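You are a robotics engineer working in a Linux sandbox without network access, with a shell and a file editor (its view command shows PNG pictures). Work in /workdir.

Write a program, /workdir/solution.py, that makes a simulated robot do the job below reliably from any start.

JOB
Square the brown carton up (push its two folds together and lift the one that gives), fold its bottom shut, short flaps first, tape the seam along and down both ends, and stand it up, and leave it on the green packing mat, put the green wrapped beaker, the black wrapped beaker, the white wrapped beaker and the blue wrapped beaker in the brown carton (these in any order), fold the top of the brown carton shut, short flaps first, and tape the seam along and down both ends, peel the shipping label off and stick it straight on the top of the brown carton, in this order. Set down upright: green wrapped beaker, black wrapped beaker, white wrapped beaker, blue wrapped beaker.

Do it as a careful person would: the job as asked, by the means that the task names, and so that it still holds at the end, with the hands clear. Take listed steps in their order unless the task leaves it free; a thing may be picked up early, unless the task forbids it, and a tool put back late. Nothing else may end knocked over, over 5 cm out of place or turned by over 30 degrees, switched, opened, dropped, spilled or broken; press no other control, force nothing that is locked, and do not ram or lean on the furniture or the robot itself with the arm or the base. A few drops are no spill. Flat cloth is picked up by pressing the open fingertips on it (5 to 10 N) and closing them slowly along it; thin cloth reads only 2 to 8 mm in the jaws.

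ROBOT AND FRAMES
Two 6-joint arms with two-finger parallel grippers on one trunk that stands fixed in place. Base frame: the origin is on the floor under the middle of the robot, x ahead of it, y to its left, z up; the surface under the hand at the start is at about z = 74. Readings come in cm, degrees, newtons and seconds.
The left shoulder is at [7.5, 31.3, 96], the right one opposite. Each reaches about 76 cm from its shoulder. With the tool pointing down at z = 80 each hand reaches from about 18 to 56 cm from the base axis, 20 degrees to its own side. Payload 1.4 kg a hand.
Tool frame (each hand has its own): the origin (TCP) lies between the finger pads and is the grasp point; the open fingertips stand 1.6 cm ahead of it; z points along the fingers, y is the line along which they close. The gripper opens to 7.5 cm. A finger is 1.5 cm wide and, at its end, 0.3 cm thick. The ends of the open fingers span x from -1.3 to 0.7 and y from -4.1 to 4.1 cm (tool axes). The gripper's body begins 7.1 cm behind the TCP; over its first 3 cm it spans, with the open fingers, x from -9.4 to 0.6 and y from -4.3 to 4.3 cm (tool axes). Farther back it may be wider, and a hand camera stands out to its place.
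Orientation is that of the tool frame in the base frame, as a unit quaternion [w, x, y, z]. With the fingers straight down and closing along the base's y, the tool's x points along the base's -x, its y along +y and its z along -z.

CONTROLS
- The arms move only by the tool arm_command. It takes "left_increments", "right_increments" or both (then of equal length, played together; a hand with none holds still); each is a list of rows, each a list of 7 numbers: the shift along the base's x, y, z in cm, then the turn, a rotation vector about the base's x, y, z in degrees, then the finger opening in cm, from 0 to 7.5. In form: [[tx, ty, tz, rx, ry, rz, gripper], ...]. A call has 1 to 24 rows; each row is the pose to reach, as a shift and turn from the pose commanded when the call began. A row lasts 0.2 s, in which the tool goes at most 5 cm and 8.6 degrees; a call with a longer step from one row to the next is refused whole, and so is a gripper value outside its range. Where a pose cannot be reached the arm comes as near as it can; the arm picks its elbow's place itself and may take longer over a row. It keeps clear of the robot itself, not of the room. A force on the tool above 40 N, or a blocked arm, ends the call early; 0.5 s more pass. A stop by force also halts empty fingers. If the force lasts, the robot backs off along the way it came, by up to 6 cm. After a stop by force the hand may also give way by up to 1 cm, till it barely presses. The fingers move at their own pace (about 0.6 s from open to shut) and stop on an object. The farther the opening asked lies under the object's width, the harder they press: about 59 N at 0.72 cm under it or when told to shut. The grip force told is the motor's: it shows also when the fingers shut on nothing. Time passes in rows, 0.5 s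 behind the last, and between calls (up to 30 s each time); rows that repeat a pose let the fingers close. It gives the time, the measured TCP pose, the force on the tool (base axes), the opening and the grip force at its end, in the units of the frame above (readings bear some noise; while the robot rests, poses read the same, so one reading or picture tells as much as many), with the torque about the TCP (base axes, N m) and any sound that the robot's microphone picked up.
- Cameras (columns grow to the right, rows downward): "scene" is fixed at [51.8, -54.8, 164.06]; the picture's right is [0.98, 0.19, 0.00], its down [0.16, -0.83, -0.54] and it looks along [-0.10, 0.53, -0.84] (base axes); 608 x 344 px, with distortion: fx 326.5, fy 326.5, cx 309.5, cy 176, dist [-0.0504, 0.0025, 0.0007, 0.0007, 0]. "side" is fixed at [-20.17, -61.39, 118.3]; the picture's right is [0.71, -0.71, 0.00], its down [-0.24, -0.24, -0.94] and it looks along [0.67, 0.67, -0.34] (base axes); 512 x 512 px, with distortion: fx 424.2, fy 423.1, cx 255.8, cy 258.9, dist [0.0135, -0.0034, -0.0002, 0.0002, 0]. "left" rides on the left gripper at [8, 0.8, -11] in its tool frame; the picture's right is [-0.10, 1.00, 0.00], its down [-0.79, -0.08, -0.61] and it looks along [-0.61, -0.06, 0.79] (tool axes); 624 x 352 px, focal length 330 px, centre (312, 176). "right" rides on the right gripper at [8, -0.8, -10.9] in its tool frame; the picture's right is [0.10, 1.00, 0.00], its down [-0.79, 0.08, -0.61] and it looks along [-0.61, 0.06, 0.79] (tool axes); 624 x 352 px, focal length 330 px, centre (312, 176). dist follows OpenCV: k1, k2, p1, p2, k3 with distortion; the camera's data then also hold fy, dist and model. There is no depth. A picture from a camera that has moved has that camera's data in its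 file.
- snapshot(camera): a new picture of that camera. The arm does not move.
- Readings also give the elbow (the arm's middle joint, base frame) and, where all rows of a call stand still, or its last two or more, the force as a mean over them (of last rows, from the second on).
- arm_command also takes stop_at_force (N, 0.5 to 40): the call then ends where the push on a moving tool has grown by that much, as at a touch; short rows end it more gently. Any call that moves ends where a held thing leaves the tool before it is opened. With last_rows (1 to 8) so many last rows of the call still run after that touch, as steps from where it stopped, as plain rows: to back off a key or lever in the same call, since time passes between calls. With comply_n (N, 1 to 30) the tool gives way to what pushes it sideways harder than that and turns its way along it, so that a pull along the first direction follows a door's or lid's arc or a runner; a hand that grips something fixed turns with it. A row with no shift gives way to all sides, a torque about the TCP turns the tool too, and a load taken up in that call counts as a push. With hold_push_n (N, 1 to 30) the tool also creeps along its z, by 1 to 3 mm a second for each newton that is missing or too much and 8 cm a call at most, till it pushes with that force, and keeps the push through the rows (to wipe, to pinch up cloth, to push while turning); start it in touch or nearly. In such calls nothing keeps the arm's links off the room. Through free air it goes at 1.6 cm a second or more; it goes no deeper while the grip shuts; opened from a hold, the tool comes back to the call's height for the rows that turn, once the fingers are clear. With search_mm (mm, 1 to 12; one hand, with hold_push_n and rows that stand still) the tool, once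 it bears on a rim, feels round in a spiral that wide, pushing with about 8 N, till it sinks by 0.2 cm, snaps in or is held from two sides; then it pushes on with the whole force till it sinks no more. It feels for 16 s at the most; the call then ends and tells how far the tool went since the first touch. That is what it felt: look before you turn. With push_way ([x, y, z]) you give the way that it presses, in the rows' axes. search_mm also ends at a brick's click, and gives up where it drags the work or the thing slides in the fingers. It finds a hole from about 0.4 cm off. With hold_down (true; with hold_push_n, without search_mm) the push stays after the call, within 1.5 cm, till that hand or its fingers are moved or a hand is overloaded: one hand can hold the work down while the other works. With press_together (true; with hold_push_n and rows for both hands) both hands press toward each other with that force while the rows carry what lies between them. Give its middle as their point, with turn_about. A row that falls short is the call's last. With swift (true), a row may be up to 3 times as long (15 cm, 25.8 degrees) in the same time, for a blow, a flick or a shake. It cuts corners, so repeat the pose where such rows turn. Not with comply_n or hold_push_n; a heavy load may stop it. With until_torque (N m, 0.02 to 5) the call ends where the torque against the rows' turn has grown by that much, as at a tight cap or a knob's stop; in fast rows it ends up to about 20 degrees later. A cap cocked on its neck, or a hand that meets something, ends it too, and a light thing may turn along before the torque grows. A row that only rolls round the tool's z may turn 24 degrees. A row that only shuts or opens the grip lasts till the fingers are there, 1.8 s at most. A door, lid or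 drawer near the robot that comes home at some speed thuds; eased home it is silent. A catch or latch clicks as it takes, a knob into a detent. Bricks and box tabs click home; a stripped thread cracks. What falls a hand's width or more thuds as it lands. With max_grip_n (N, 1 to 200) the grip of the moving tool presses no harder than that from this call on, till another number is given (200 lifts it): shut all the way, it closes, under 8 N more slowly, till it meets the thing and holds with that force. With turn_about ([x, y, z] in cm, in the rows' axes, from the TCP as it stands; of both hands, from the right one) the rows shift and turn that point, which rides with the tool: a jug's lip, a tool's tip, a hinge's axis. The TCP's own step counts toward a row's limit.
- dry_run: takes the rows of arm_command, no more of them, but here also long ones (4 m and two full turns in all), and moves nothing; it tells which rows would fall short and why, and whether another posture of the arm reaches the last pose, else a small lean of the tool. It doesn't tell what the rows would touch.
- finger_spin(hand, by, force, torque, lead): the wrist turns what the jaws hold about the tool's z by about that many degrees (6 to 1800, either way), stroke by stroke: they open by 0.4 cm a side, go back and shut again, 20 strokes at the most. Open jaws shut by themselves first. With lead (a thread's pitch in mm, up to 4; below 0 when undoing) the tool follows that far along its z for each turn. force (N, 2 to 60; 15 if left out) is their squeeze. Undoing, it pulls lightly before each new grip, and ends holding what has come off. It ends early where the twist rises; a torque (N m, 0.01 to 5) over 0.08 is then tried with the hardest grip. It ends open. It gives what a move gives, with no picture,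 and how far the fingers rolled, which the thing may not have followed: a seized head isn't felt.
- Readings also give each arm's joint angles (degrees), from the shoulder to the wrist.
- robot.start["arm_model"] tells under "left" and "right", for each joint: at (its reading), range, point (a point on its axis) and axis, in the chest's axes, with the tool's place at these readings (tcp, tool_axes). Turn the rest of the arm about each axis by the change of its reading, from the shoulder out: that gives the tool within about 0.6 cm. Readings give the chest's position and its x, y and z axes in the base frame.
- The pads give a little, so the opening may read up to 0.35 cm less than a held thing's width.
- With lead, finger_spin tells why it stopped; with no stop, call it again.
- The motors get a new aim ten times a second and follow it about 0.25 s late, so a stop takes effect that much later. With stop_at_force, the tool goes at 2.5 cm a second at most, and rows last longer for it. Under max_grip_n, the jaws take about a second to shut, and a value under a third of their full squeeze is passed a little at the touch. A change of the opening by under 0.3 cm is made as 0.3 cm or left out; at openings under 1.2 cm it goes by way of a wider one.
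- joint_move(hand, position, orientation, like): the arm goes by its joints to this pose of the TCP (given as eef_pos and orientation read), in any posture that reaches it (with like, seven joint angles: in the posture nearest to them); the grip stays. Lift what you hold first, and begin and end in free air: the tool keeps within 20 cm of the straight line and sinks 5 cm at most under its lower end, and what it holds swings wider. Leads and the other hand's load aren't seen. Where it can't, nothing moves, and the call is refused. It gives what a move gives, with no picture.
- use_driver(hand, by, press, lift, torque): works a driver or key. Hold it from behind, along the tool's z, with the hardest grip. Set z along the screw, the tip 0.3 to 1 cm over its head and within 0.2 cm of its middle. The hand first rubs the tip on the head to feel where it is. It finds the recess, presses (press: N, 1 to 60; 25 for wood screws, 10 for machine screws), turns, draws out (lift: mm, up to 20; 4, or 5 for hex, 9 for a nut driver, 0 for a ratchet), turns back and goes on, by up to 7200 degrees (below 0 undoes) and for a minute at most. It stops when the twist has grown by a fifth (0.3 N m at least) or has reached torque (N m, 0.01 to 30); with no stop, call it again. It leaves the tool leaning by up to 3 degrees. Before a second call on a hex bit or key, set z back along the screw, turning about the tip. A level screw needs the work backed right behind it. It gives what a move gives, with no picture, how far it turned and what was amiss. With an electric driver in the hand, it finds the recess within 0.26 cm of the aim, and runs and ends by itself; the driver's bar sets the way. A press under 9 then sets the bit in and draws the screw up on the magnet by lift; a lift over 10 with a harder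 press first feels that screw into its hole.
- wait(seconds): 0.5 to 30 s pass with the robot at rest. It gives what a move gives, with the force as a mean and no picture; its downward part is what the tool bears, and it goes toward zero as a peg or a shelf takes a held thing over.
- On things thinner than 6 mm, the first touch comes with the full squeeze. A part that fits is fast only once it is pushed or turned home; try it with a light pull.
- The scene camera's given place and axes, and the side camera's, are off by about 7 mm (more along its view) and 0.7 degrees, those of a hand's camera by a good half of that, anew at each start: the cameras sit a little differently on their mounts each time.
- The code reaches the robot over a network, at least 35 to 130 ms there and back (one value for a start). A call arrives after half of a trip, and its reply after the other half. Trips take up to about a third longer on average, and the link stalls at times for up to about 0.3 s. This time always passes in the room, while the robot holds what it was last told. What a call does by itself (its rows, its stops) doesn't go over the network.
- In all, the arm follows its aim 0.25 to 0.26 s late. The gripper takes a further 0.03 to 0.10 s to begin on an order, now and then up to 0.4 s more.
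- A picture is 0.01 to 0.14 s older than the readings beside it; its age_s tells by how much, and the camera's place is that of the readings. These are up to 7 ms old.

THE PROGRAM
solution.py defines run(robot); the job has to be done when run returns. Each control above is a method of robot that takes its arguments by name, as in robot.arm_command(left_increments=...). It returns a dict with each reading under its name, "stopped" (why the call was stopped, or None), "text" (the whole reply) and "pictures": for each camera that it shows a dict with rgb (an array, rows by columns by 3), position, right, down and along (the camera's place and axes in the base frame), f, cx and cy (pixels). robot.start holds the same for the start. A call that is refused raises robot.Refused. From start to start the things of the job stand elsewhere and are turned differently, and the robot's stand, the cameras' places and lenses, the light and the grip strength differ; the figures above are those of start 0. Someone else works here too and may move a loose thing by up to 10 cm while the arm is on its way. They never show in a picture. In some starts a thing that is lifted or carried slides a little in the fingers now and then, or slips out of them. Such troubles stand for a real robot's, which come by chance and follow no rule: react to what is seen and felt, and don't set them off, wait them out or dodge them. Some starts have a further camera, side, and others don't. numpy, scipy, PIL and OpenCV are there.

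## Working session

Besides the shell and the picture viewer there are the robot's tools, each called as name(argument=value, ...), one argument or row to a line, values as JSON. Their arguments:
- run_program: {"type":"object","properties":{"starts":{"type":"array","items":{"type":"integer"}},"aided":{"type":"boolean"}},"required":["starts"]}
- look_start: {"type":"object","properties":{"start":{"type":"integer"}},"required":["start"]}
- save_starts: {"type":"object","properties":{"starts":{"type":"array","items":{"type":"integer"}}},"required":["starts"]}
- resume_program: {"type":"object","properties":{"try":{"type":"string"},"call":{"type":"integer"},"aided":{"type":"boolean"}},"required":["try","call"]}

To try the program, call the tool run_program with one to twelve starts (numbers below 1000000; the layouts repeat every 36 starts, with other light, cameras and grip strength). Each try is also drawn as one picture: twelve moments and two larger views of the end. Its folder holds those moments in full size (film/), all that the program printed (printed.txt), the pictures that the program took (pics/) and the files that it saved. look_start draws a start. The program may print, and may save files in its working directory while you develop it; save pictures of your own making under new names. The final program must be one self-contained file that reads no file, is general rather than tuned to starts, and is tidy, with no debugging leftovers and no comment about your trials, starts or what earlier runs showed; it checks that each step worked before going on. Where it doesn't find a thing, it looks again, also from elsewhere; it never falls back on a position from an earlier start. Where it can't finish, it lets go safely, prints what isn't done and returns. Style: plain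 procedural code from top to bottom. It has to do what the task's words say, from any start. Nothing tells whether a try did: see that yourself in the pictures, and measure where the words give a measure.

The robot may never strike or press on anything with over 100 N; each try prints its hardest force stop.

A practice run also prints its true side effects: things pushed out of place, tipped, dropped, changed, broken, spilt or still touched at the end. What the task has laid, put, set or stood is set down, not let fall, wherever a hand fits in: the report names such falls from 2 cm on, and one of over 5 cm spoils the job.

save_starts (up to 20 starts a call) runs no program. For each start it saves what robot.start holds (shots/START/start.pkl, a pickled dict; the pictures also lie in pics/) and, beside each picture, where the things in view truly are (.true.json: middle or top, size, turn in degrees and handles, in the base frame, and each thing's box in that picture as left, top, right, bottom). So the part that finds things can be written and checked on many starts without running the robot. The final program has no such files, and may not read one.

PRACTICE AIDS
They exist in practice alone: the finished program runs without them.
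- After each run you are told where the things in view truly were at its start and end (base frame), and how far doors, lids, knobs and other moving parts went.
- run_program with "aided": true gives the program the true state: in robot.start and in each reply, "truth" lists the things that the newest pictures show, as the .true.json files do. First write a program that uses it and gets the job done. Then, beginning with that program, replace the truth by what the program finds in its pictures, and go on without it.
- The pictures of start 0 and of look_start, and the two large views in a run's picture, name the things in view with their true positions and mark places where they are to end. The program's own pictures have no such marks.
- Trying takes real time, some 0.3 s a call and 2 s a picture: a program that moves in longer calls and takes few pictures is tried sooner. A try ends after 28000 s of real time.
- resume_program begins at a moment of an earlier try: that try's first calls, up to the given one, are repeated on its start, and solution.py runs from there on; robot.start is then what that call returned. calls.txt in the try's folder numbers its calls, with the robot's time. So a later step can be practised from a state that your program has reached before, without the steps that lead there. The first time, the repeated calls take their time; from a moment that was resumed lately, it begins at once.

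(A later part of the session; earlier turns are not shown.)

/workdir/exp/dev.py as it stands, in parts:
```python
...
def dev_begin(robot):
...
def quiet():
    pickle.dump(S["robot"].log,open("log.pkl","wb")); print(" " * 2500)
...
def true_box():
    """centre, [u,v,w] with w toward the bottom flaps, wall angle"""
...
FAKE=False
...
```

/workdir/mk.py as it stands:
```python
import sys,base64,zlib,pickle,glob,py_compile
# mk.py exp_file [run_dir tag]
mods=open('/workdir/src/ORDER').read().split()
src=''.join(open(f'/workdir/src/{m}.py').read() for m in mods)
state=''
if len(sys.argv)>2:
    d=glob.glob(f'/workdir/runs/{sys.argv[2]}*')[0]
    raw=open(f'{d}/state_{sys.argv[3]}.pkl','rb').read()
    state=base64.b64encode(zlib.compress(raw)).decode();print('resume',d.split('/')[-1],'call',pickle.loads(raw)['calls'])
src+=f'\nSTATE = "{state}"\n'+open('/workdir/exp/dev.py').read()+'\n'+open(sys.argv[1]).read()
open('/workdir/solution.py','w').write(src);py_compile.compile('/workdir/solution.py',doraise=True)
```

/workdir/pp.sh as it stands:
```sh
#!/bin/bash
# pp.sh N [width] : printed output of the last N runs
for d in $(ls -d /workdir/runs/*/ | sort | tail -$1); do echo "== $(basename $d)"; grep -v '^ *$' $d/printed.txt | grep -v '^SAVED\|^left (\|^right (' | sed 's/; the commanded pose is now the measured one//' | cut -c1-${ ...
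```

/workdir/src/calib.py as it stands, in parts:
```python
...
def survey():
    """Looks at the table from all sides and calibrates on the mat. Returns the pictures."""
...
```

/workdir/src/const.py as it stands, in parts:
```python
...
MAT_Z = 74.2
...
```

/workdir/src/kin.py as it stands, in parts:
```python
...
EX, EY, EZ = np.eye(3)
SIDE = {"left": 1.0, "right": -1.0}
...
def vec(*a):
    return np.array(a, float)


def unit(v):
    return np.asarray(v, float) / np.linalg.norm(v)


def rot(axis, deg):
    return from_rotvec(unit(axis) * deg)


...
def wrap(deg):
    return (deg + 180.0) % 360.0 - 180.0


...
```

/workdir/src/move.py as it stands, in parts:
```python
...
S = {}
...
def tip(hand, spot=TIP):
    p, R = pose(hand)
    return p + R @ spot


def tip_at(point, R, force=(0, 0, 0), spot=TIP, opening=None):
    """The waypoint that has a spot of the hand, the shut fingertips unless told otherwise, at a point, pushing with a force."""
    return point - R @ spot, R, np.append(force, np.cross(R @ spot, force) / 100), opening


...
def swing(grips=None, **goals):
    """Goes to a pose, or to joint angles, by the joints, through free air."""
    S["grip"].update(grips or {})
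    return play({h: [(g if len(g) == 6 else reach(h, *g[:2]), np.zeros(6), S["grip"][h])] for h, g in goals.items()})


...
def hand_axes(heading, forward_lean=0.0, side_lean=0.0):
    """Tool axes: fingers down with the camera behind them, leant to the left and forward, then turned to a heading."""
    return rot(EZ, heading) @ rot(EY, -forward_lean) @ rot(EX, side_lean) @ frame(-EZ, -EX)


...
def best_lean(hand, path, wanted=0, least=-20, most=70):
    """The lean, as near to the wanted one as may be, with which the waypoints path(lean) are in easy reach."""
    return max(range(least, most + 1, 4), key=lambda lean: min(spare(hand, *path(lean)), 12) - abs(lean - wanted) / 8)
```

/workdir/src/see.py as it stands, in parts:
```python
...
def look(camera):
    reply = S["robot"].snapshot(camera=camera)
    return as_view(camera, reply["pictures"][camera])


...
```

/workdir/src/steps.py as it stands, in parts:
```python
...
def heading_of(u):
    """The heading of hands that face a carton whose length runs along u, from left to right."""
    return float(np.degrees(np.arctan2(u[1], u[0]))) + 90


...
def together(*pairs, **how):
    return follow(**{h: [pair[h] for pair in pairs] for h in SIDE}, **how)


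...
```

run_program(
  starts=[1,2,4,6,15,20],
  aided=true,
)

```text
start 1: the program ran to its end; ended at 354 s after 157 calls; force stops 0; side effects: none; picture: runs/078_start1/film.png
truly, at the start (base frame, cm): brown carton middle [45.6, -1.2, 74.4], turned -87.0 degrees; green packing mat top [42.5, -5.0, 74.2], turned -90.0 degrees; green wrapped beaker middle [39.5, 22.9, 77.6], turned 113.0 degrees; brown carton inside top [41.1, -1.4, 82.0], turned -87.0 degrees; black wrapped beaker middle [30.7, 34.4, 77.6], turned -84.0 degrees; white wrapped beaker middle [49.7, 40.9, 77.6], turned -169.0 degrees; blue wrapped beaker middle [38.9, 33.4, 77.6], turned 131.0 degrees; shipping label middle [60.2, 26.6, 81.5], turned -99.0 degrees; brown carton left bottom flap middle [37.0, 2.0, 75.0], turned to 0.0 degrees (shut 90.0, open 0.0); brown carton front bottom flap middle [36.7, -1.6, 74.4], turned to 0.0 degrees (shut 90.0, open 0.0); brown carton left wall middle [45.4, 2.3, 75.0], turned to 2.0 degrees (shut 90.0, open 0.0); brown carton back bottom flap middle [37.4, -16.5, 75.3], turned to 0.0 degrees (shut 90.0, open 0.0); brown carton back wall middle [46.3, -16.1, 75.3], turned to 178.0 degrees (shut 90.0, open 0.0); brown carton left top flap middle [53.9, 2.7, 75.0], turned to 0.0 degrees (shut 90.0, open 0.0); brown carton front top flap middle [54.5, -0.8, 74.4], turned to 0.0 degrees (shut 90.0, open 0.0); brown carton right wall middle [46.5, -19.7, 74.6], turned to 2.0 degrees (shut 90.0, open 0.0)
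truly, at the end (base frame, cm): brown carton middle [45.8, -0.1, 74.4], turned -91.0 degrees; green packing mat top [42.5, -5.0, 74.2], turned -90.0 degrees; green wrapped beaker middle [39.5, 22.9, 77.6], turned 113.0 degrees; brown carton inside top [41.3, 0.0, 82.0], turned -91.0 degrees; black wrapped beaker middle [30.7, 34.4, 77.6], turned -84.0 degrees; white wrapped beaker middle [49.7, 40.9, 77.6], turned -169.0 degrees; blue wrapped beaker middle [38.9, 33.4, 77.6], turned 131.0 degrees; shipping label middle [60.2, 26.6, 81.5], turned -99.0 degrees; brown carton back bottom flap middle [36.7, -14.9, 75.3], turned to 0.1 degrees (shut 90.0, open 0.0); brown carton right bottom flap middle [37.1, -18.5, 74.6], turned to -0.0 degrees (shut 90.0, open 0.0); brown carton back wall middle [45.6, -15.1, 75.3], turned to 178.0 degrees (shut 90.0, open 0.0); brown carton right wall middle [45.5, -18.6, 74.6], turned to 2.0 degrees (shut 90.0, open 0.0); brown carton front bottom flap middle [36.9, 0.0, 74.4], turned to 0.0 degrees (shut 90.0, open 0.0); brown carton left bottom flap middle [37.3, 3.5, 75.0], turned to 0.0 degrees (shut 90.0, open 0.0); brown carton back top flap middle [54.5, -15.2, 75.3], turned to 0.1 degrees (shut 90.0, open 0.0); brown carton left wall middle [45.8, 3.4, 75.0], turned to 2.0 degrees (shut 90.0, open 0.0)
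truly, parts that move: brown carton left bottom flap turns from 90 (shut) to 0 (open) degrees: 0 at the start, 0 to 0 on the way, 0 at the end; brown carton front bottom flap turns from 90 (shut) to 0 (open) degrees: 0 at the start, 0 to 0 on the way, 0 at the end; brown carton left wall turns from 90 (shut) to 0 (open) degrees: 2 at the start, 2 to 2 on the way, 2 at the end; brown carton back bottom flap turns from 90 (shut) to 0 (open) degrees: 0 at the start, 0 to 0.1 on the way, 0.1 at the end; brown carton back wall turns from 90 (shut) to 0 (open) degrees: 178 at the start, 178 to 178 on the way, 178 at the end; brown carton left top flap turns from 90 (shut) to 0 (open) degrees: 0 at the start, 0 to 0 on the way, 0 at the end; brown carton front top flap turns from 90 (shut) to 0 (open) degrees: 0 at the start, 0 to 0 on the way, 0 at the end; brown carton right wall turns from 90 (shut) to 0 (open) degrees: 2 at the start, 2 to 2 on the way, 2 at the end

start 2: the program ran to its end; ended at 371 s after 152 calls; force stops 0; side effects: none; picture: runs/078_start2/film.png
truly, at the start (base frame, cm): brown carton middle [39.8, -20.9, 74.4], turned 30.0 degrees; green packing mat top [42.5, -20.0, 74.2], turned -90.0 degrees; green wrapped beaker middle [29.1, 5.2, 77.6], turned -40.0 degrees; brown carton inside top [42.0, -24.8, 82.1], turned 30.0 degrees; black wrapped beaker middle [41.7, 30.4, 77.6], turned -3.0 degrees; white wrapped beaker middle [47.3, 7.6, 77.6], turned -52.0 degrees; blue wrapped beaker middle [31.8, 24.9, 77.6], turned -65.0 degrees; shipping label middle [60.7, 10.4, 81.5], turned -77.0 degrees; brown carton left top flap middle [32.5, -15.3, 75.0], turned to 0.0 degrees (shut 90.0, open 0.0); brown carton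 front top flap middle [35.4, -13.2, 74.4], turned to 0.1 degrees (shut 90.0, open 0.0); brown carton left wall middle [36.7, -22.7, 75.0], turned to 2.0 degrees (shut 90.0, open 0.0); brown carton left bottom flap middle [40.9, -30.1, 75.0], turned to 0.0 degrees (shut 90.0, open 0.0); brown carton back top flap middle [48.4, -5.8, 75.3], turned to 0.0 degrees (shut 90.0, open 0.0); brown carton front bottom flap middle [44.2, -28.7, 74.4], turned to 0.0 degrees (shut 90.0, open 0.0); brown carton back wall middle [52.8, -13.5, 75.3], turned to 178.0 degrees (shut 90.0, open 0.0); brown carton right top flap middle [51.7, -4.4, 74.6], turned to 0.0 degrees (shut 90.0, open 0.0)
truly, at the end (base frame, cm): brown carton middle [44.5, -18.1, 74.4], turned -76.0 degrees; green packing mat top [42.5, -20.0, 74.2], turned -90.0 degrees; green wrapped beaker middle [29.1, 5.2, 77.6], turned -40.0 degrees; brown carton inside top [40.2, -19.2, 82.0], turned -76.0 degrees; black wrapped beaker middle [41.7, 30.4, 77.6], turned -3.0 degrees; white wrapped beaker middle [47.3, 7.6, 77.6], turned -52.0 degrees; blue wrapped beaker middle [31.8, 24.9, 77.6], turned -65.0 degrees; shipping label middle [60.7, 10.4, 81.5], turned -77.0 degrees; brown carton front bottom flap middle [35.9, -20.3, 74.4], turned to 0.0 degrees (shut 90.0, open 0.0); brown carton left bottom flap middle [35.4, -16.8, 75.0], turned to 0.3 degrees (shut 90.0, open 0.0); brown carton back bottom flap middle [39.6, -34.8, 75.3], turned to 0.5 degrees (shut 90.0, open 0.0); brown carton right bottom flap middle [40.8, -38.1, 74.6], turned to -0.1 degrees (shut 90.0, open 0.0); brown carton left wall middle [43.6, -14.7, 75.0], turned to 2.0 degrees (shut 90.0, open 0.0); brown carton back wall middle [48.2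, -32.6, 75.3], turned to 178.0 degrees (shut 90.0, open 0.0); brown carton right wall middle [49.1, -36.0, 74.6], turned to 2.0 degrees (shut 90.0, open 0.0); brown carton left top flap middle [51.8, -12.6, 75.0], turned to 0.3 degrees (shut 90.0, open 0.0)
truly, parts that move: brown carton left top flap turns from 90 (shut) to 0 (open) degrees: 0 at the start, 0 to 0.4 on the way, 0.3 at the end; brown carton front top flap turns from 90 (shut) to 0 (open) degrees: 0.1 at the start, 0 to 0.1 on the way, 0 at the end; brown carton left wall turns from 90 (shut) to 0 (open) degrees: 2 at the start, 2 to 2 on the way, 2 at the end; brown carton left bottom flap turns from 90 (shut) to 0 (open) degrees: 0 at the start, 0 to 0.4 on the way, 0.3 at the end; brown carton back top flap turns from 90 (shut) to 0 (open) degrees: 0 at the start, 0 to 0.5 on the way, 0.5 at the end; brown carton front bottom flap turns from 90 (shut) to 0 (open) degrees: 0 at the start, 0 to 0 on the way, 0 at the end; brown carton back wall turns from 90 (shut) to 0 (open) degrees: 178 at the start, 178 to 178 on the way, 178 at the end; brown carton right top flap turns from 90 (shut) to 0 (open) degrees: 0 at the start, -0.1 to 0 on the way, -0.1 at the end

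start 4: the program ran to its end; ended at 382 s after 161 calls; force stops 0; side effects: none; picture: runs/078_start4/film.png
truly, at the start (base frame, cm): brown carton middle [54.8, -16.4, 74.4], turned -94.0 degrees; green packing mat top [52.5, -20.0, 74.2], turned -90.0 degrees; green wrapped beaker middle [37.1, 3.9, 77.7], turned -51.0 degrees; brown carton inside top [50.4, -16.0, 82.0], turned -94.0 degrees; black wrapped beaker middle [42.7, 23.9, 77.6], turned 112.0 degrees; white wrapped beaker middle [47.4, 8.2, 77.6], turned 161.0 degrees; blue wrapped beaker middle [56.5, 12.5, 77.6], turned 42.0 degrees; shipping label middle [68.7, 16.4, 81.5], turned -54.0 degrees; brown carton left bottom flap middle [46.6, -12.2, 75.0], turned to 0.0 degrees (shut 90.0, open 0.0); brown carton front bottom flap middle [46.0, -15.7, 74.4], turned to 0.0 degrees (shut 90.0, open 0.0); brown carton back bottom flap middle [44.9, -30.6, 75.3], turned to 0.0 degrees (shut 90.0, open 0.0); brown carton left wall middle [55.1, -12.8, 75.0], turned to 2.0 degrees (shut 90.0, open 0.0); brown carton right bottom flap middle [45.0, -34.2, 74.6], turned to -0.0 degrees (shut 90.0, open 0.0)
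truly, at the end (base frame, cm): brown carton middle [49.4, -17.0, 74.4], turned -90.0 degrees; green packing mat top [52.5, -20.0, 74.2], turned -90.0 degrees; green wrapped beaker middle [40.1, 15.5, 77.6], turned -36.0 degrees; brown carton inside top [45.0, -17.0, 82.0], turned -90.0 degrees; black wrapped beaker middle [42.7, 23.9, 77.6], turned 112.0 degrees; white wrapped beaker middle [47.4, 8.2, 77.6], turned 161.0 degrees; blue wrapped beaker middle [56.5, 12.5, 77.6], turned 42.0 degrees; shipping label middle [68.7, 16.4, 81.5], turned -54.0 degrees; brown carton back bottom flap middle [40.6, -32.0, 75.3], turned to 0.0 degrees (shut 90.0, open 0.0); brown carton right bottom flap middle [41.0, -35.5, 74.6], turned to -0.0 degrees (shut 90.0, open 0.0); brown carton front bottom flap middle [40.5, -17.0, 74.4], turned to 0.0 degrees (shut 90.0, open 0.0); brown carton left bottom flap middle [40.9, -13.5, 75.0], turned to 0.0 degrees (shut 90.0, open 0.0); brown carton back wall middle [49.5, -31.9, 75.3], turned to 178.0 degrees (shut 90.0, open 0.0); brown carton right wall middle [49.5, -35.5, 74.6], turned to 2.0 degrees (shut 90.0, open 0.0); brown carton left wall middle [49.4, -13.4, 75.0], turned to 2.0 degrees (shut 90.0, open 0.0); brown carton back top flap middle [58.4, -31.9, 75.3], turned to 0.0 degrees (shut 90.0, open 0.0)
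truly, parts that move: brown carton left bottom flap turns from 90 (shut) to 0 (open) degrees: 0 at the start, 0 to 0 on the way, 0 at the end; brown carton front bottom flap turns from 90 (shut) to 0 (open) degrees: 0 at the start, 0 to 0 on the way, 0 at the end; brown carton back bottom flap turns from 90 (shut) to 0 (open) degrees: 0 at the start, 0 to 0 on the way, 0 at the end; brown carton left wall turns from 90 (shut) to 0 (open) degrees: 2 at the start, 2 to 2 on the way, 2 at the end; brown carton right bottom flap turns from 90 (shut) to 0 (open) degrees: -0 at the start, -0 to -0 on the way, -0 at the end; brown carton right wall turns from 90 (shut) to 0 (open) degrees: 2 at the start, 2 to 2 on the way, 2 at the end; brown carton back wall turns from 90 (shut) to 0 (open) degrees: 178 at the start, 178 to 178 on the way, 178 at the end; brown carton right top flap turns from 90 (shut) to 0 (open) degrees: -0 at the start, -0 to -0 on the way, -0 at the end

start 6: the program ran to its end; ended at 375 s after 163 calls; force stops 0; side effects: none; picture: runs/078_start6/film.png
truly, at the start (base frame, cm): brown carton middle [52.3, -4.0, 74.4], turned -106.0 degrees; green packing mat top [47.5, -10.0, 74.2], turned -90.0 degrees; green wrapped beaker middle [37.5, 19.4, 77.6], turned -106.0 degrees; brown carton inside top [48.0, -2.8, 82.0], turned -106.0 degrees; black wrapped beaker middle [34.5, 35.3, 77.6], turned -174.0 degrees; white wrapped beaker middle [36.4, 27.1, 77.6], turned 94.0 degrees; blue wrapped beaker middle [31.3, 0.5, 77.7], turned 20.0 degrees; shipping label middle [55.4, 23.6, 81.5], turned -58.0 degrees; brown carton back bottom flap middle [39.7, -16.1, 75.3], turned to 0.0 degrees (shut 90.0, open 0.0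); brown carton right bottom flap middle [39.2, -19.6, 74.6], turned to -0.0 degrees (shut 90.0, open 0.0); brown carton front bottom flap middle [43.7, -1.6, 74.4], turned to 0.0 degrees (shut 90.0, open 0.0); brown carton left bottom flap middle [45.1, 1.7, 75.0], turned to 0.0 degrees (shut 90.0, open 0.0); label feeder middle [57.6, 24.9, 77.7], turned -58.0 degrees; brown carton back wall middle [48.3, -18.4, 75.3], turned to 178.0 degrees (shut 90.0, open 0.0); brown carton left wall middle [53.2, -0.6, 75.0], turned to 2.0 degrees (shut 90.0, open 0.0); brown carton back top flap middle [56.9, -20.8, 75.3], turned to 0.0 degrees (shut 90.0, open 0.0)
truly, at the end (base frame, cm): brown carton middle [47.1, -5.3, 74.4], turned -94.0 degrees; green packing mat top [47.5, -10.0, 74.2], turned -90.0 degrees; green wrapped beaker middle [37.5, 19.4, 77.6], turned -106.0 degrees; brown carton inside top [42.6, -4.9, 82.0], turned -94.0 degrees; black wrapped beaker middle [34.5, 35.3, 77.6], turned -174.0 degrees; white wrapped beaker middle [36.4, 27.1, 77.6], turned 94.0 degrees; blue wrapped beaker middle [43.5, 32.0, 77.6], turned 72.0 degrees; shipping label middle [55.4, 23.6, 81.5], turned -58.0 degrees; brown carton back bottom flap middle [37.1, -19.5, 75.3], turned to 0.0 degrees (shut 90.0, open 0.0); brown carton right bottom flap middle [37.2, -23.1, 74.6], turned to -0.0 degrees (shut 90.0, open 0.0); brown carton back wall middle [45.9, -20.2, 75.3], turned to 178.0 degrees (shut 90.0, open 0.0); brown carton front bottom flap middle [38.2, -4.6, 74.4], turned to 0.0 degrees (shut 90.0, open 0.0); brown carton left bottom flap middle [38.9, -1.1, 75.0], turned to 0.3 degrees (shut 90.0, open 0.0); brown carton back top flap middle [54.8, -20.9, 75.3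], turned to 0.0 degrees (shut 90.0, open 0.0); brown carton left wall middle [47.3, -1.8, 75.0], turned to 2.0 degrees (shut 90.0, open 0.0); label feeder middle [57.6, 24.9, 77.7], turned -58.0 degrees
truly, parts that move: brown carton back bottom flap turns from 90 (shut) to 0 (open) degrees: 0 at the start, 0 to 0 on the way, 0 at the end; brown carton right bottom flap turns from 90 (shut) to 0 (open) degrees: -0 at the start, -0 to -0 on the way, -0 at the end; brown carton front bottom flap turns from 90 (shut) to 0 (open) degrees: 0 at the start, 0 to 0 on the way, 0 at the end; brown carton left bottom flap turns from 90 (shut) to 0 (open) degrees: 0 at the start, 0 to 0.4 on the way, 0.3 at the end; brown carton back wall turns from 90 (shut) to 0 (open) degrees: 178 at the start, 178 to 178 on the way, 178 at the end; brown carton left wall turns from 90 (shut) to 0 (open) degrees: 2 at the start, 2 to 2 on the way, 2 at the end; brown carton back top flap turns from 90 (shut) to 0 (open) degrees: 0 at the start, 0 to 0 on the way, 0 at the end; brown carton left top flap turns from 90 (shut) to 0 (open) degrees: 0 at the start, 0 to 0 on the way, 0 at the end

start 15: the program ran to its end; ended at 1337 s after 538 calls; force stops 1, the hardest at 40 N; side effects: carton left is still touched; picture: runs/078_start15/film.png
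truly, at the start (base frame, cm): brown carton middle [33.1, -16.3, 74.4], turned -76.0 degrees; green packing mat top [37.5, -15.0, 74.2], turned -90.0 degrees; green wrapped beaker middle [22.7, 11.3, 77.6], turned 46.0 degrees; brown carton inside top [28.8, -17.4, 82.0], turned -76.0 degrees; black wrapped beaker middle [36.6, 28.3, 77.6], turned -66.0 degrees; white wrapped beaker middle [24.6, 32.4, 77.6], turned -39.0 degrees; blue wrapped beaker middle [32.0, 16.4, 77.6], turned 97.0 degrees; shipping label middle [46.4, 17.0, 81.5], turned -100.0 degrees; brown carton left wall middle [32.3, -12.9, 75.0], turned to 2.0 degrees (shut 90.0, open 0.0); brown carton left bottom flap middle [24.0, -15.0, 75.0], turned to 0.0 degrees (shut 90.0, open 0.0); brown carton left top flap middle [40.5, -10.9, 75.0], turned to 0.0 degrees (shut 90.0, open 0.0); brown carton front bottom flap middle [24.5, -18.5, 74.4], turned to 0.0 degrees (shut 90.0, open 0.0); brown carton front top flap middle [41.7, -14.2, 74.4], turned to 0.0 degrees (shut 90.0, open 0.0); brown carton back wall middle [36.7, -30.9, 75.3], turned to 178.0 degrees (shut 90.0, open 0.0); brown carton back bottom flap middle [28.1, -33.0, 75.3], turned to 0.0 degrees (shut 90.0, open 0.0); brown carton back top flap middle [45.3, -28.7, 75.3], turned to 0.0 degrees (shut 90.0, open 0.0)
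truly, at the end (base frame, cm): brown carton middle [26.8, -13.9, 79.5], turned 16.0 degrees; green packing mat top [37.5, -15.0, 74.2], turned -90.0 degrees; green wrapped beaker middle [37.6, -23.9, 78.5], turned 82.0 degrees; brown carton inside top [28.9, -21.3, 75.0], turned 16.0 degrees; black wrapped beaker middle [30.0, -26.0, 78.1], turned -15.0 degrees; white wrapped beaker middle [24.6, 32.4, 77.6], turned -39.0 degrees; blue wrapped beaker middle [36.5, -18.7, 78.6], turned 143.0 degrees; shipping label middle [46.4, 17.0, 81.5], turned -100.0 degrees; brown carton front top flap middle [26.9, -14.1, 88.4], turned to 1.4 degrees (shut 90.0, open 0.0); brown carton left top flap middle [21.6, -23.4, 85.9], turned to 62.6 degrees (shut 90.0, open 0.0); brown carton back top flap middle [31.4, -28.6, 88.3], turned to 0.8 degrees (shut 90.0, open 0.0); brown carton right top flap middle [36.6, -19.2, 85.9], turned to 62.8 degrees (shut 90.0, open 0.0); brown carton left wall middle [18.4, -24.4, 79.5], turned to 88.4 degrees (shut 90.0, open 0.0); brown carton back wall middle [31.4, -28.6, 79.4], turned to 91.6 degrees (shut 90.0, open 0.0); brown carton left bottom flap middle [22.0, -23.2, 74.8], turned to 89.7 degrees (shut 90.0, open 0.0); brown carton right wall middle [39.9, -18.2, 79.5], turned to 88.4 degrees (shut 90.0, open 0.0)
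truly, parts that move: brown carton left wall turns from 90 (shut) to 0 (open) degrees: 2 at the start, 2 to 135 on the way, 88.4 at the end; brown carton left bottom flap turns from 90 (shut) to 0 (open) degrees: 0 at the start, 0 to 145.6 on the way, 89.7 at the end; brown carton left top flap turns from 90 (shut) to 0 (open) degrees: 0 at the start, 0 to 105.5 on the way, 62.6 at the end; brown carton front bottom flap turns from 90 (shut) to 0 (open) degrees: 0 at the start, 0 to 90.3 on the way, 89.8 at the end; brown carton front top flap turns from 90 (shut) to 0 (open) degrees: 0 at the start, -6.5 to 3.7 on the way, 1.4 at the end; brown carton back wall turns from 90 (shut) to 0 (open) degrees: 178 at the start, 45 to 178 on the way, 91.6 at the end; brown carton back bottom flap turns from 90 (shut) to 0 (open) degrees: 0 at the start, -1.3 to 90.3 on the way, 89.7 at the end; brown carton back top flap turns from 90 (shut) to 0 (open) degrees: 0 at the start, 0 to 12.3 on the way, 0.8 at the end

start 20: the program ran to its end; ended at 349 s after 152 calls; force stops 0; side effects: none; picture: runs/078_start20/film.png
truly, at the start (base frame, cm): brown carton middle [42.8, -21.3, 74.4], turned -68.0 degrees; green packing mat top [42.5, -25.0, 74.2], turned -90.0 degrees; green wrapped beaker middle [31.8, 5.5, 77.6], turned 164.0 degrees; brown carton inside top [38.7, -23.0, 82.0], turned -68.0 degrees; black wrapped beaker middle [29.2, 15.1, 77.6], turned 10.0 degrees; white wrapped beaker middle [41.5, 1.9, 77.6], turned -13.0 degrees; blue wrapped beaker middle [39.8, 16.6, 77.6], turned -140.0 degrees; shipping label middle [52.7, 12.2, 81.5], turned -93.0 degrees; brown carton left bottom flap middle [33.6, -21.3, 75.0], turned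 to 0.0 degrees (shut 90.0, open 0.0); brown carton front bottom flap middle [34.6, -24.7, 74.4], turned to 0.0 degrees (shut 90.0, open 0.0); brown carton left wall middle [41.5, -18.1, 75.0], turned to 2.0 degrees (shut 90.0, open 0.0); brown carton left top flap middle [49.3, -14.8, 75.0], turned to 0.0 degrees (shut 90.0, open 0.0); brown carton front top flap middle [51.0, -17.9, 74.4], turned to 0.0 degrees (shut 90.0, open 0.0); brown carton back bottom flap middle [40.3, -38.5, 75.3], turned to 0.0 degrees (shut 90.0, open 0.0); brown carton back wall middle [48.5, -35.2, 75.3], turned to 178.0 degrees (shut 90.0, open 0.0); brown carton right bottom flap middle [42.0, -41.6, 74.6], turned to -0.0 degrees (shut 90.0, open 0.0)
truly, at the end (base frame, cm): brown carton middle [44.7, -21.7, 74.4], turned -82.0 degrees; green packing mat top [42.5, -25.0, 74.2], turned -90.0 degrees; green wrapped beaker middle [31.8, 5.5, 77.6], turned 164.0 degrees; brown carton inside top [40.3, -22.3, 82.0], turned -82.0 degrees; black wrapped beaker middle [29.2, 15.1, 77.6], turned 10.0 degrees; white wrapped beaker middle [41.5, 1.9, 77.6], turned -13.0 degrees; blue wrapped beaker middle [39.8, 16.6, 77.6], turned -140.0 degrees; shipping label middle [52.7, 12.2, 81.5], turned -93.0 degrees; brown carton front bottom flap middle [35.9, -22.9, 74.4], turned to 0.0 degrees (shut 90.0, open 0.0); brown carton left bottom flap middle [35.8, -19.3, 75.0], turned to 0.0 degrees (shut 90.0, open 0.0); brown carton back bottom flap middle [37.9, -37.7, 75.3], turned to 0.0 degrees (shut 90.0, open 0.0); brown carton right bottom flap middle [38.8, -41.2, 74.6], turned to 0.0 degrees (shut 90.0, open 0.0); brown carton left wall middle [44.3, -18.2, 75.0], turned to 2.0 degrees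 (shut 90.0, open 0.0); brown carton back wall middle [46.7, -36.6, 75.3], turned to 178.0 degrees (shut 90.0, open 0.0); brown carton left top flap middle [52.7, -17.1, 75.0], turned to 0.0 degrees (shut 90.0, open 0.0); brown carton front top flap middle [53.5, -20.5, 74.4], turned to 0.0 degrees (shut 90.0, open 0.0)
truly, parts that move: brown carton left bottom flap turns from 90 (shut) to 0 (open) degrees: 0 at the start, 0 to 0 on the way, 0 at the end; brown carton front bottom flap turns from 90 (shut) to 0 (open) degrees: 0 at the start, 0 to 0 on the way, 0 at the end; brown carton left wall turns from 90 (shut) to 0 (open) degrees: 2 at the start, 2 to 2 on the way, 2 at the end; brown carton left top flap turns from 90 (shut) to 0 (open) degrees: 0 at the start, 0 to 0 on the way, 0 at the end; brown carton front top flap turns from 90 (shut) to 0 (open) degrees: 0 at the start, 0 to 0 on the way, 0 at the end; brown carton back bottom flap turns from 90 (shut) to 0 (open) degrees: 0 at the start, 0 to 0 on the way, 0 at the end; brown carton back wall turns from 90 (shut) to 0 (open) degrees: 178 at the start, 178 to 178 on the way, 178 at the end; brown carton right bottom flap turns from 90 (shut) to 0 (open) degrees: -0 at the start, -0 to -0 on the way, 0 at the end
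```

```bash
cd /workdir; ./pp.sh 6 140
```

```text
== 078_start1
calibrated {'left': 766, 'right': 822} 0.43 [41.8 -3.1  0. ] [42.1  -4.68  0.32]
  gun [ 50.5 -42.4  76.9] 5
  flat c [46.0 -8.7 74.8] h3 tilt90 th2 b=0 f=0 l=0 | 
span 36.9
  flat c [45.8 -7.7 74.8] h2 tilt90 th2 b=0 f=0 l=0 | 
  flat c [45.8 -7.7 74.8] h2 tilt90 th2 b=0 f=0 l=0 | 
  flat c [45.8 -7.7 74.8] h1 tilt90 th2 b=0 f=0 l=0 | 
  flat c [45.7 -7.8 74.8] h1 tilt90 th2 b=0 f=0 l=0 | 
span 36.9
  flat c [45.8 -7.3 74.8] h0 tilt90 th2 b=0 f=0 l=0 | 
  flat c [45.8 -7.4 74.8] h0 tilt90 th2 b=0 f=0 l=0 | 
  flat c [45.8 -7.4 74.8] h0 tilt90 th2 b=0 f=0 l=0 | 
  flat c [45.7 -7.5 74.8] h0 tilt90 th2 b=0 f=0 l=0 | 
  flat c [45.7 -7.5 74.8] h-1 tilt90 th2 b=0 f=0 l=0 | 
  flat c [45.7 -7.6 74.8] h-1 tilt90 th2 b=0 f=0 l=0 | 
FAILED Failed('the carton did not open') [('stage_square', 1283), ('square_up', 1218)]
== 078_start15
calibrated {'left': 945, 'right': 1077} 0.44 [ 36.53 -12.72   0.  ] [ 36.73 -15.02  -0.13]
  gun [ 44.3 -49.2  76.9] 11
  flat c [34.9 -23.6 74.8] h14 tilt90 th2 b=0 f=0 l=0 | 
  flat c [37.2 -21.4 74.8] h7 tilt90 th2 b=0 f=0 l=0 | 
  flat c [37.7 -21.0 74.8] h4 tilt90 th2 b=0 f=0 l=0 | 
  flat c [38.5 -20.4 74.8] h3 tilt90 th2 b=0 f=0 l=0 r=-0 | 
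  flat c [39.5 -19.7 74.8] h1 tilt90 th2 b=0 f=0 l=0 r=-0 | 
   #106 stopped in row 12 (left hand): the force on the tool passed its limit at 40 N (the readings are from after the stop)
span 34.5
  lying c [39.2 -10.7 82.1] h0 tilt90 th92 b=0 f=0 l=0 r=-0 | 
lean 56 -14
  bottom open c [46.3 -8.2 86.8] h12 tilt0 th83 b=-0 f=0 l=-0 r=0 | 
  gun [ 44.3 -49.2  76.9] 11
  bottom open c [41.8 -8.7 86.8] h0 tilt0 th89 b=-0 f=0 l=-0 r=0 | 
  bottom half c [42.1 -8.6 86.8] h0 tilt0 th89 b=-1 f=0 l=88 r=88 | 
  bottom half c [40.8 -9.2 86.8] h48 tilt0 th88 b=-1 f=0 l=88 r=88 | 
  gun [ 44.6 -43.4  77. ] 55
   #231 heard: rip, rip
   #234 heard: rip
   #235 heard: rip, rip
   #236 left SHORT: row 8 (row 8: the arm would meet the other arm; short by 0.4 cm and 0.0 degrees)
   #238 heard: rip, rip
   #239 heard: rip, rip
   #242 heard: rip
   #243 heard: rip
   #245 heard: snap
  bottom shut c [41.1 -9.0 86.8] h51 tilt0 th88 b=90 f=90 l=90 r=90 | 
  bottom shut c [41.8 -8.9 86.8] h2 tilt0 th88 b=90 f=90 l=90 r=90 | 
lean 68 -22
  on its side c [41.9 -8.8 82.0] h3 tilt90 th88 b=1 f=1 l=0 r=-0 | 
lean 58 -22
  top open c [41.7 -8.7 79.4] h3 tilt0 th88 b=1 f=1 l=0 r=-0 | 
  top open c [41.8 -16.8 79.4] h-0 tilt0 th88 b=1 f=1 l=0 r=-0 | 
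  beaker [32.  16.4 74. ] moved 0.0
  beaker [34.9  4.7 74.2] moved 0.5
  beaker [21.8  9.3 74. ] moved 0.0
   #336 left SHORT: row 8 (row 8: the arm would meet the robot's body; short by 1.3 cm and 0.0 degrees)
  beaker [21.8  9.3 74. ] moved 14.2
   #346 right SHORT: row 13 (row 13: the arm would meet the robot's body; short by 0.7 cm and 0.0 degrees)
  beaker [36.6 28.3 74. ] moved 0.0
  beaker [34.9  5.  74.2] moved 0.8
   #371 stopped in row 6 (right hand): the held thing left the tool
   #379 left SHORT: row 10 (row 10: the arm would meet the robot's body; short by 0.3 cm and 0.0 degrees)
  beaker [24.6 32.4 74. ] moved 0.0
   #381 left SHORT: row 4 (row 4: the arm would meet the robot's body; short by 1.8 cm and 1.0 degrees)
   #382 left SHORT: row 1 (row 1: the arm would meet the robot's body; short by 0.6 cm and 0.0 degrees)
   #384 left SHORT: row 1 (row 1: the arm would meet the robot's body; short by 0.8 cm and 0.0 degrees)
   #385 left SHORT: row 2 (row 2: the arm would meet the robot's body; short by 0.6 cm and 1.0 degrees)
  beaker [34.6  3.9 74.2] moved 0.5
  top open c [41.8 -16.8 79.4] h-0 tilt0 th88 b=1 f=1 l=0 r=-0 | 
  top half c [47.9 -16.6 79.4] h-10 tilt0 th87 b=1 f=-1 l=63 r=94 | 
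  top half c [41.3 -9.5 79.4] h48 tilt0 th87 b=1 f=-1 l=63 r=87 | 
  gun [ 44.7 -43.1  77. ] 55
   #503 left SHORT: row 6 (row 6: the arm would meet the other arm; short by 0.6 cm and 1.0 degrees)
   #504 left SHORT: row 2 (row 2: the arm would meet the other arm; short by 0.8 cm and 3.0 degrees)
   #505 right SHORT: row 2 (row 2: the arm would meet the other arm; short by 0.8 cm and 2.0 degrees)
   #506 right SHORT: row 2 (row 2: the arm would meet the other arm; short by 0.5 cm and 1.0 degrees)
   #507 right SHORT: row 2 (row 2: the arm would meet the other arm; short by 0.5 cm and 1.0 degrees)
   #508 right SHORT: row 2 (row 2: the arm would meet the other arm; short by 0.7 cm and 2.0 degrees)
   #509 right SHORT: row 2 (row 2: the arm would meet the other arm; short by 0.5 cm and 1.0 degrees)
   #510 right SHORT: row 2 (row 2: the arm would meet the other arm; short by 0.5 cm and 2.0 degrees)
   #511 right SHORT: row 2 (row 2: the arm would meet the other arm; short by 0.5 cm and 2.0 degrees)
   #512 right SHORT: row 2 (row 2: the arm would meet the other arm; short by 0.5 cm and 1.0 degrees)
   #513 right SHORT: row 2 (row 2: the arm would meet the other arm; short by 0.6 cm and 1.0 degrees)
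   #514 right SHORT: row 1 (row 1: the arm would meet the other arm; short by 0.3 cm and 0.0 degrees)
   #515 left SHORT: row 1 (row 1: the arm would meet the other arm; short by 0.5 cm and 2.0 degrees)
  gun [ 44.3 -43.1  77. ] 56
   #533 right SHORT: row 1 (row 1: the arm can't take that pose from this posture; short by 0.0 cm and 4.0 degrees)
  shut c [29.1 -21.3 79.5] h-74 tilt0 th88 b=1 f=1 l=63 r=63 | 
FAILED Failed('truth says not shut') [('stage_top_tape', 1327), ('find_carton', 618), ('stub', 1523)]
== 078_start2
calibrated {'left': 957, 'right': 967} 0.52 [ 42.25 -21.25   0.  ] [ 42.45 -20.56  -0.01]
  gun [ 46.9 -56.5  76.9] 21
  flat c [46.3 -17.2 74.8] h-60 tilt90 th2 f=0 l=0 | 
  flat c [44.4 -23.6 74.8] h88 tilt90 th2 b=0 f=-0 l=0 | 
  flat c [45.2 -24.6 74.8] h74 tilt90 th2 b=0 f=0 l=0 r=-0 | 
  flat c [45.6 -24.8 74.8] h64 tilt90 th2 b=0 f=0 l=0 r=-0 | 
  flat c [45.9 -24.8 74.8] h57 tilt90 th2 b=0 f=0 l=0 r=-0 | 
  flat c [46.4 -25.1 74.8] h44 tilt90 th2 b=0 f=0 l=0 r=-0 | 
  flat c [46.7 -25.3 74.8] h33 tilt90 th2 b=0 f=0 l=0 r=-0 | 
  flat c [46.9 -25.4 74.8] h18 tilt90 th2 b=0 f=0 l=0 r=-0 | 
  flat c [46.6 -25.4 74.8] h17 tilt90 th2 b=0 f=0 l=0 r=-0 | 
  flat c [46.5 -25.4 74.8] h15 tilt90 th2 b=0 f=0 l=0 r=-0 | 
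  flat c [46.4 -25.3 74.8] h14 tilt90 th2 b=0 f=0 l=0 r=-0 | 
FAILED Failed('the carton did not open') [('stage_square', 1283), ('square_up', 1218)]
== 078_start20
calibrated {'left': 907, 'right': 939} 0.46 [ 42.83 -24.83   0.  ] [ 42.65 -25.25  -0.04]
  gun [ 42.5 -61.1  76.9] 3
  flat c [45.7 -28.2 74.8] h22 tilt90 th2 b=0 f=0 l=0 r=-0 | 
  flat c [46.3 -28.9 74.8] h11 tilt90 th2 b=0 f=0 l=0 r=0 | 
  flat c [46.2 -29.0 74.8] h11 tilt90 th2 b=0 f=0 l=0 r=0 | 
  flat c [46.1 -29.0 74.8] h10 tilt90 th2 b=0 f=0 l=0 r=0 | 
  flat c [46.1 -29.0 74.8] h10 tilt90 th2 b=0 f=0 l=0 r=0 | 
  flat c [46.0 -29.0 74.8] h9 tilt90 th2 b=0 f=0 l=0 r=0 | 
  flat c [45.9 -29.1 74.8] h9 tilt90 th2 b=0 f=0 l=0 r=0 | 
  flat c [45.9 -29.1 74.8] h9 tilt90 th2 b=0 f=0 l=0 r=0 | 
  flat c [45.8 -29.1 74.8] h8 tilt90 th2 b=0 f=0 l=0 r=0 | 
  flat c [45.8 -29.1 74.8] h8 tilt90 th2 b=0 f=0 l=0 r=0 | 
  flat c [45.7 -29.1 74.8] h8 tilt90 th2 b=0 f=0 l=0 r=0 | 
FAILED Failed('the carton did not open') [('stage_square', 1283), ('square_up', 1218)]
== 078_start4
calibrated {'left': 758, 'right': 825} 0.4 [ 50.46 -18.28   0.  ] [ 53.26 -20.93   0.03]
  gun [ 62.6 -53.2  76.9] 10
  beaker [37.1  3.9 74.1] moved 0.0
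  flat c [54.3 -23.8 74.8] h-4 tilt90 th2 b=0 f=0 l=0 r=-0 | 
  flat c [52.0 -24.2 74.8] h-2 tilt90 th2 b=0 f=0 l=0 r=-0 | 
  flat c [51.6 -24.2 74.8] h-1 tilt90 th2 b=0 f=0 l=0 r=-0 | 
  flat c [51.0 -24.3 74.8] h-0 tilt90 th2 b=0 f=0 l=0 r=-0 | 
  flat c [50.3 -24.4 74.8] h-0 tilt90 th2 b=0 f=0 l=0 r=-0 | 
  flat c [50.2 -24.5 74.8] h-0 tilt90 th2 b=0 f=0 l=0 r=-0 | 
  flat c [50.0 -24.5 74.8] h-0 tilt90 th2 b=0 f=0 l=0 r=-0 | 
  flat c [49.8 -24.5 74.8] h-0 tilt90 th2 b=0 f=0 l=0 r=-0 | 
  flat c [49.7 -24.4 74.8] h-0 tilt90 th2 b=0 f=0 l=0 r=-0 | 
  flat c [49.6 -24.5 74.8] h0 tilt90 th2 b=0 f=0 l=0 r=-0 | 
  flat c [49.5 -24.5 74.8] h0 tilt90 th2 b=0 f=0 l=0 r=-0 | 
FAILED Failed('the carton did not open') [('stage_square', 1283), ('square_up', 1218)]
== 078_start6
calibrated {'left': 948, 'right': 829} 0.39 [47.7 -8.9  0. ] [47.16 -9.76  0.08]
  gun [ 55.5 -47.6  76.9] -9
  beaker [31.3  0.5 74.1] moved 0.0
  flat c [50.3 -11.2 74.8] h-15 tilt90 th2 b=0 f=0 l=0 r=-0 | 
  flat c [49.5 -11.5 74.8] h-13 tilt90 th2 b=0 f=0 l=0 r=-0 | 
  flat c [48.2 -12.0 74.8] h-8 tilt90 th2 b=0 f=0 l=0 r=-0 | 
  flat c [47.9 -12.1 74.8] h-8 tilt90 th2 b=0 f=0 l=0 r=-0 | 
  flat c [47.4 -12.3 74.8] h-6 tilt90 th2 b=0 f=0 l=0 r=-0 | 
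  flat c [47.2 -12.4 74.8] h-6 tilt90 th2 b=0 f=0 l=0 r=-0 | 
  flat c [47.1 -12.5 74.8] h-5 tilt90 th2 b=0 f=0 l=0 r=-0 | 
  flat c [46.9 -12.5 74.8] h-5 tilt90 th2 b=0 f=0 l=0 r=-0 | 
  flat c [46.8 -12.6 74.8] h-5 tilt90 th2 b=0 f=0 l=0 r=-0 | 
  flat c [46.6 -12.7 74.8] h-5 tilt90 th2 b=0 f=0 l=0 r=-0 | 
  flat c [46.5 -12.7 74.8] h-4 tilt90 th2 b=0 f=0 l=0 r=-0 | 
FAILED Failed('the carton did not open') [('stage_square', 1283), ('square_up', 1218)]
```

```bash
cd /workdir
sed -i 's#d=glob.glob(f./workdir/runs/{sys.argv\[2\]}\*.)\[0\]#d=sorted(glob.glob(f"/workdir/runs/{sys.argv[2]}*"))[0]#' mk.py; grep -h SAVED runs/078_start*/printed.txt | head -20 | tr '\n' ' '
cat > exp/e31.py <<'E'
def run(robot):
    dev_begin(robot)
    def where():
        if FAKE: return vec(50,-24,MAT_Z),0
        look("scene"); c,B,th=true_box(); return vec(c[0],c[1],MAT_Z),wrap(heading_of(B[:,0]))
    for N,mu,d,turn,side,step in ((6,0.8,(-6,0),0,18,1),(3,0.8,(-6,0),0,18,1),(3,0.8,(6,0),0,18,1),(10,0.8,(6,0),0,18,1),(4,0.8,(-6,0),0,18,2.5),(4,0.8,(0,0),20,18,1),(4,0.8,(0,0),-20,18,1)):
        middle,heading=where(); goal=middle+vec(*d,0)
        def spot(hand, t): return middle + (goal - middle) * t + 0.9 * EZ + rot(EZ, turn * (t - 0.5)) @ vec(0, 9.5 * SIDE[hand], 0)
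        def waypoint(hand, t, lean, up=0.0, down=0.0):
            ahead = spot(hand, t + 0.1) - spot(hand, t)
            return tip_at(spot(hand, t) + up * EZ, hand_axes(0, lean, -SIDE[hand] * side), down * (mu * unit(ahead) - EZ))
        lean = {h: best_lean(h, lambda a: [waypoint(h, t, a) for t in (0, 1)], 12, most=56) for h in SIDE}
        def both(t, *how): return {h: waypoint(h, t, lean[h], *how) for h in SIDE}
        swing(**both(0, 8), grips={"left": 0, "right": 0})
        together(both(0, 1.5),both(0),step=1.5); t0={h:tip(h) for h in SIDE}
        together(*[both(t, 0, N) for t in np.linspace(0, 1, 5)],step=step)
        t1={h:tip(h) for h in SIDE}; F={h:np.array(S["now"][h+"_ft_force"]) for h in SIDE}
        together(both(1), both(1, 1.5),both(1,6), step=1.5)
        m2,h2=where()
        print(N,mu,d,turn,lean.values(),"got",(m2-middle)[:2],round(h2-heading),*[(t1[h]-t0[h]).round(1) for h in SIDE],*F.values())
    quiet()
E
python3 mk.py exp/e31.py 078_start4 s1 && python3 fake.py
```

```text
SAVED s1 call 67 SAVED s1 call 68 SAVED s2 call 123 SAVED s3 call 144 SAVED s4 call 189 SAVED held0 call 223 SAVED s5 call 260 SAVED s6 call 302 SAVED s7 call 405 SAVED s8 call 463 SAVED held1 call 490 SAVED s1 call 67 SAVED s1 call 68 SAVED s1 call 67 SAVED s1 call 69 resume 078_start4 call 67
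6 0.8 (-6, 0) 0 dict_values([24, 12]) got [0. 0.] 0 [-11.7   2.9  -3.6] [-10.5  -0.4  -1.3] [ 1.   0.1 -0.6] [-1.9  1.2 -0.1]
3 0.8 (-6, 0) 0 dict_values([24, 12]) got [0. 0.] 0 [-8.8  1.1 -1.5] [-8.  -0.3 -0.4] [ 1.   0.1 -0.6] [-1.9  1.2 -0.1]
3 0.8 (6, 0) 0 dict_values([36, 16]) got [0. 0.] 0 [ 6.3  1.3 -1.3] [ 7.5 -0.7 -0.3] [ 1.   0.1 -0.6] [-1.9  1.2 -0.1]
10 0.8 (6, 0) 0 dict_values([36, 16]) got [0. 0.] 0 [ 7.   5.5 -4.9] [10.6 -1.5 -1.3] [ 1.   0.1 -0.6] [-1.9  1.2 -0.1]
4 0.8 (-6, 0) 0 dict_values([24, 12]) got [0. 0.] 0 [-9.6  1.9 -2.3] [-8.8  0.  -0.7] [ 1.   0.1 -0.6] [-1.9  1.2 -0.1]
4 0.8 (0, 0) 20 dict_values([28, 12]) got [0. 0.] 0 [-7.4  0.9 -2.4] [ 5.5 -0.2 -0.3] [ 1.   0.1 -0.6] [-1.9  1.2 -0.1]
4 0.8 (0, 0) -20 dict_values([28, 12]) got [0. 0.] 0 [ 4.   1.2 -1.2] [-6.1  0.1 -0.9] [ 1.   0.1 -0.6] [-1.9  1.2 -0.1]
None [ 53.26 -20.93] 28 calls; leant: {}
```

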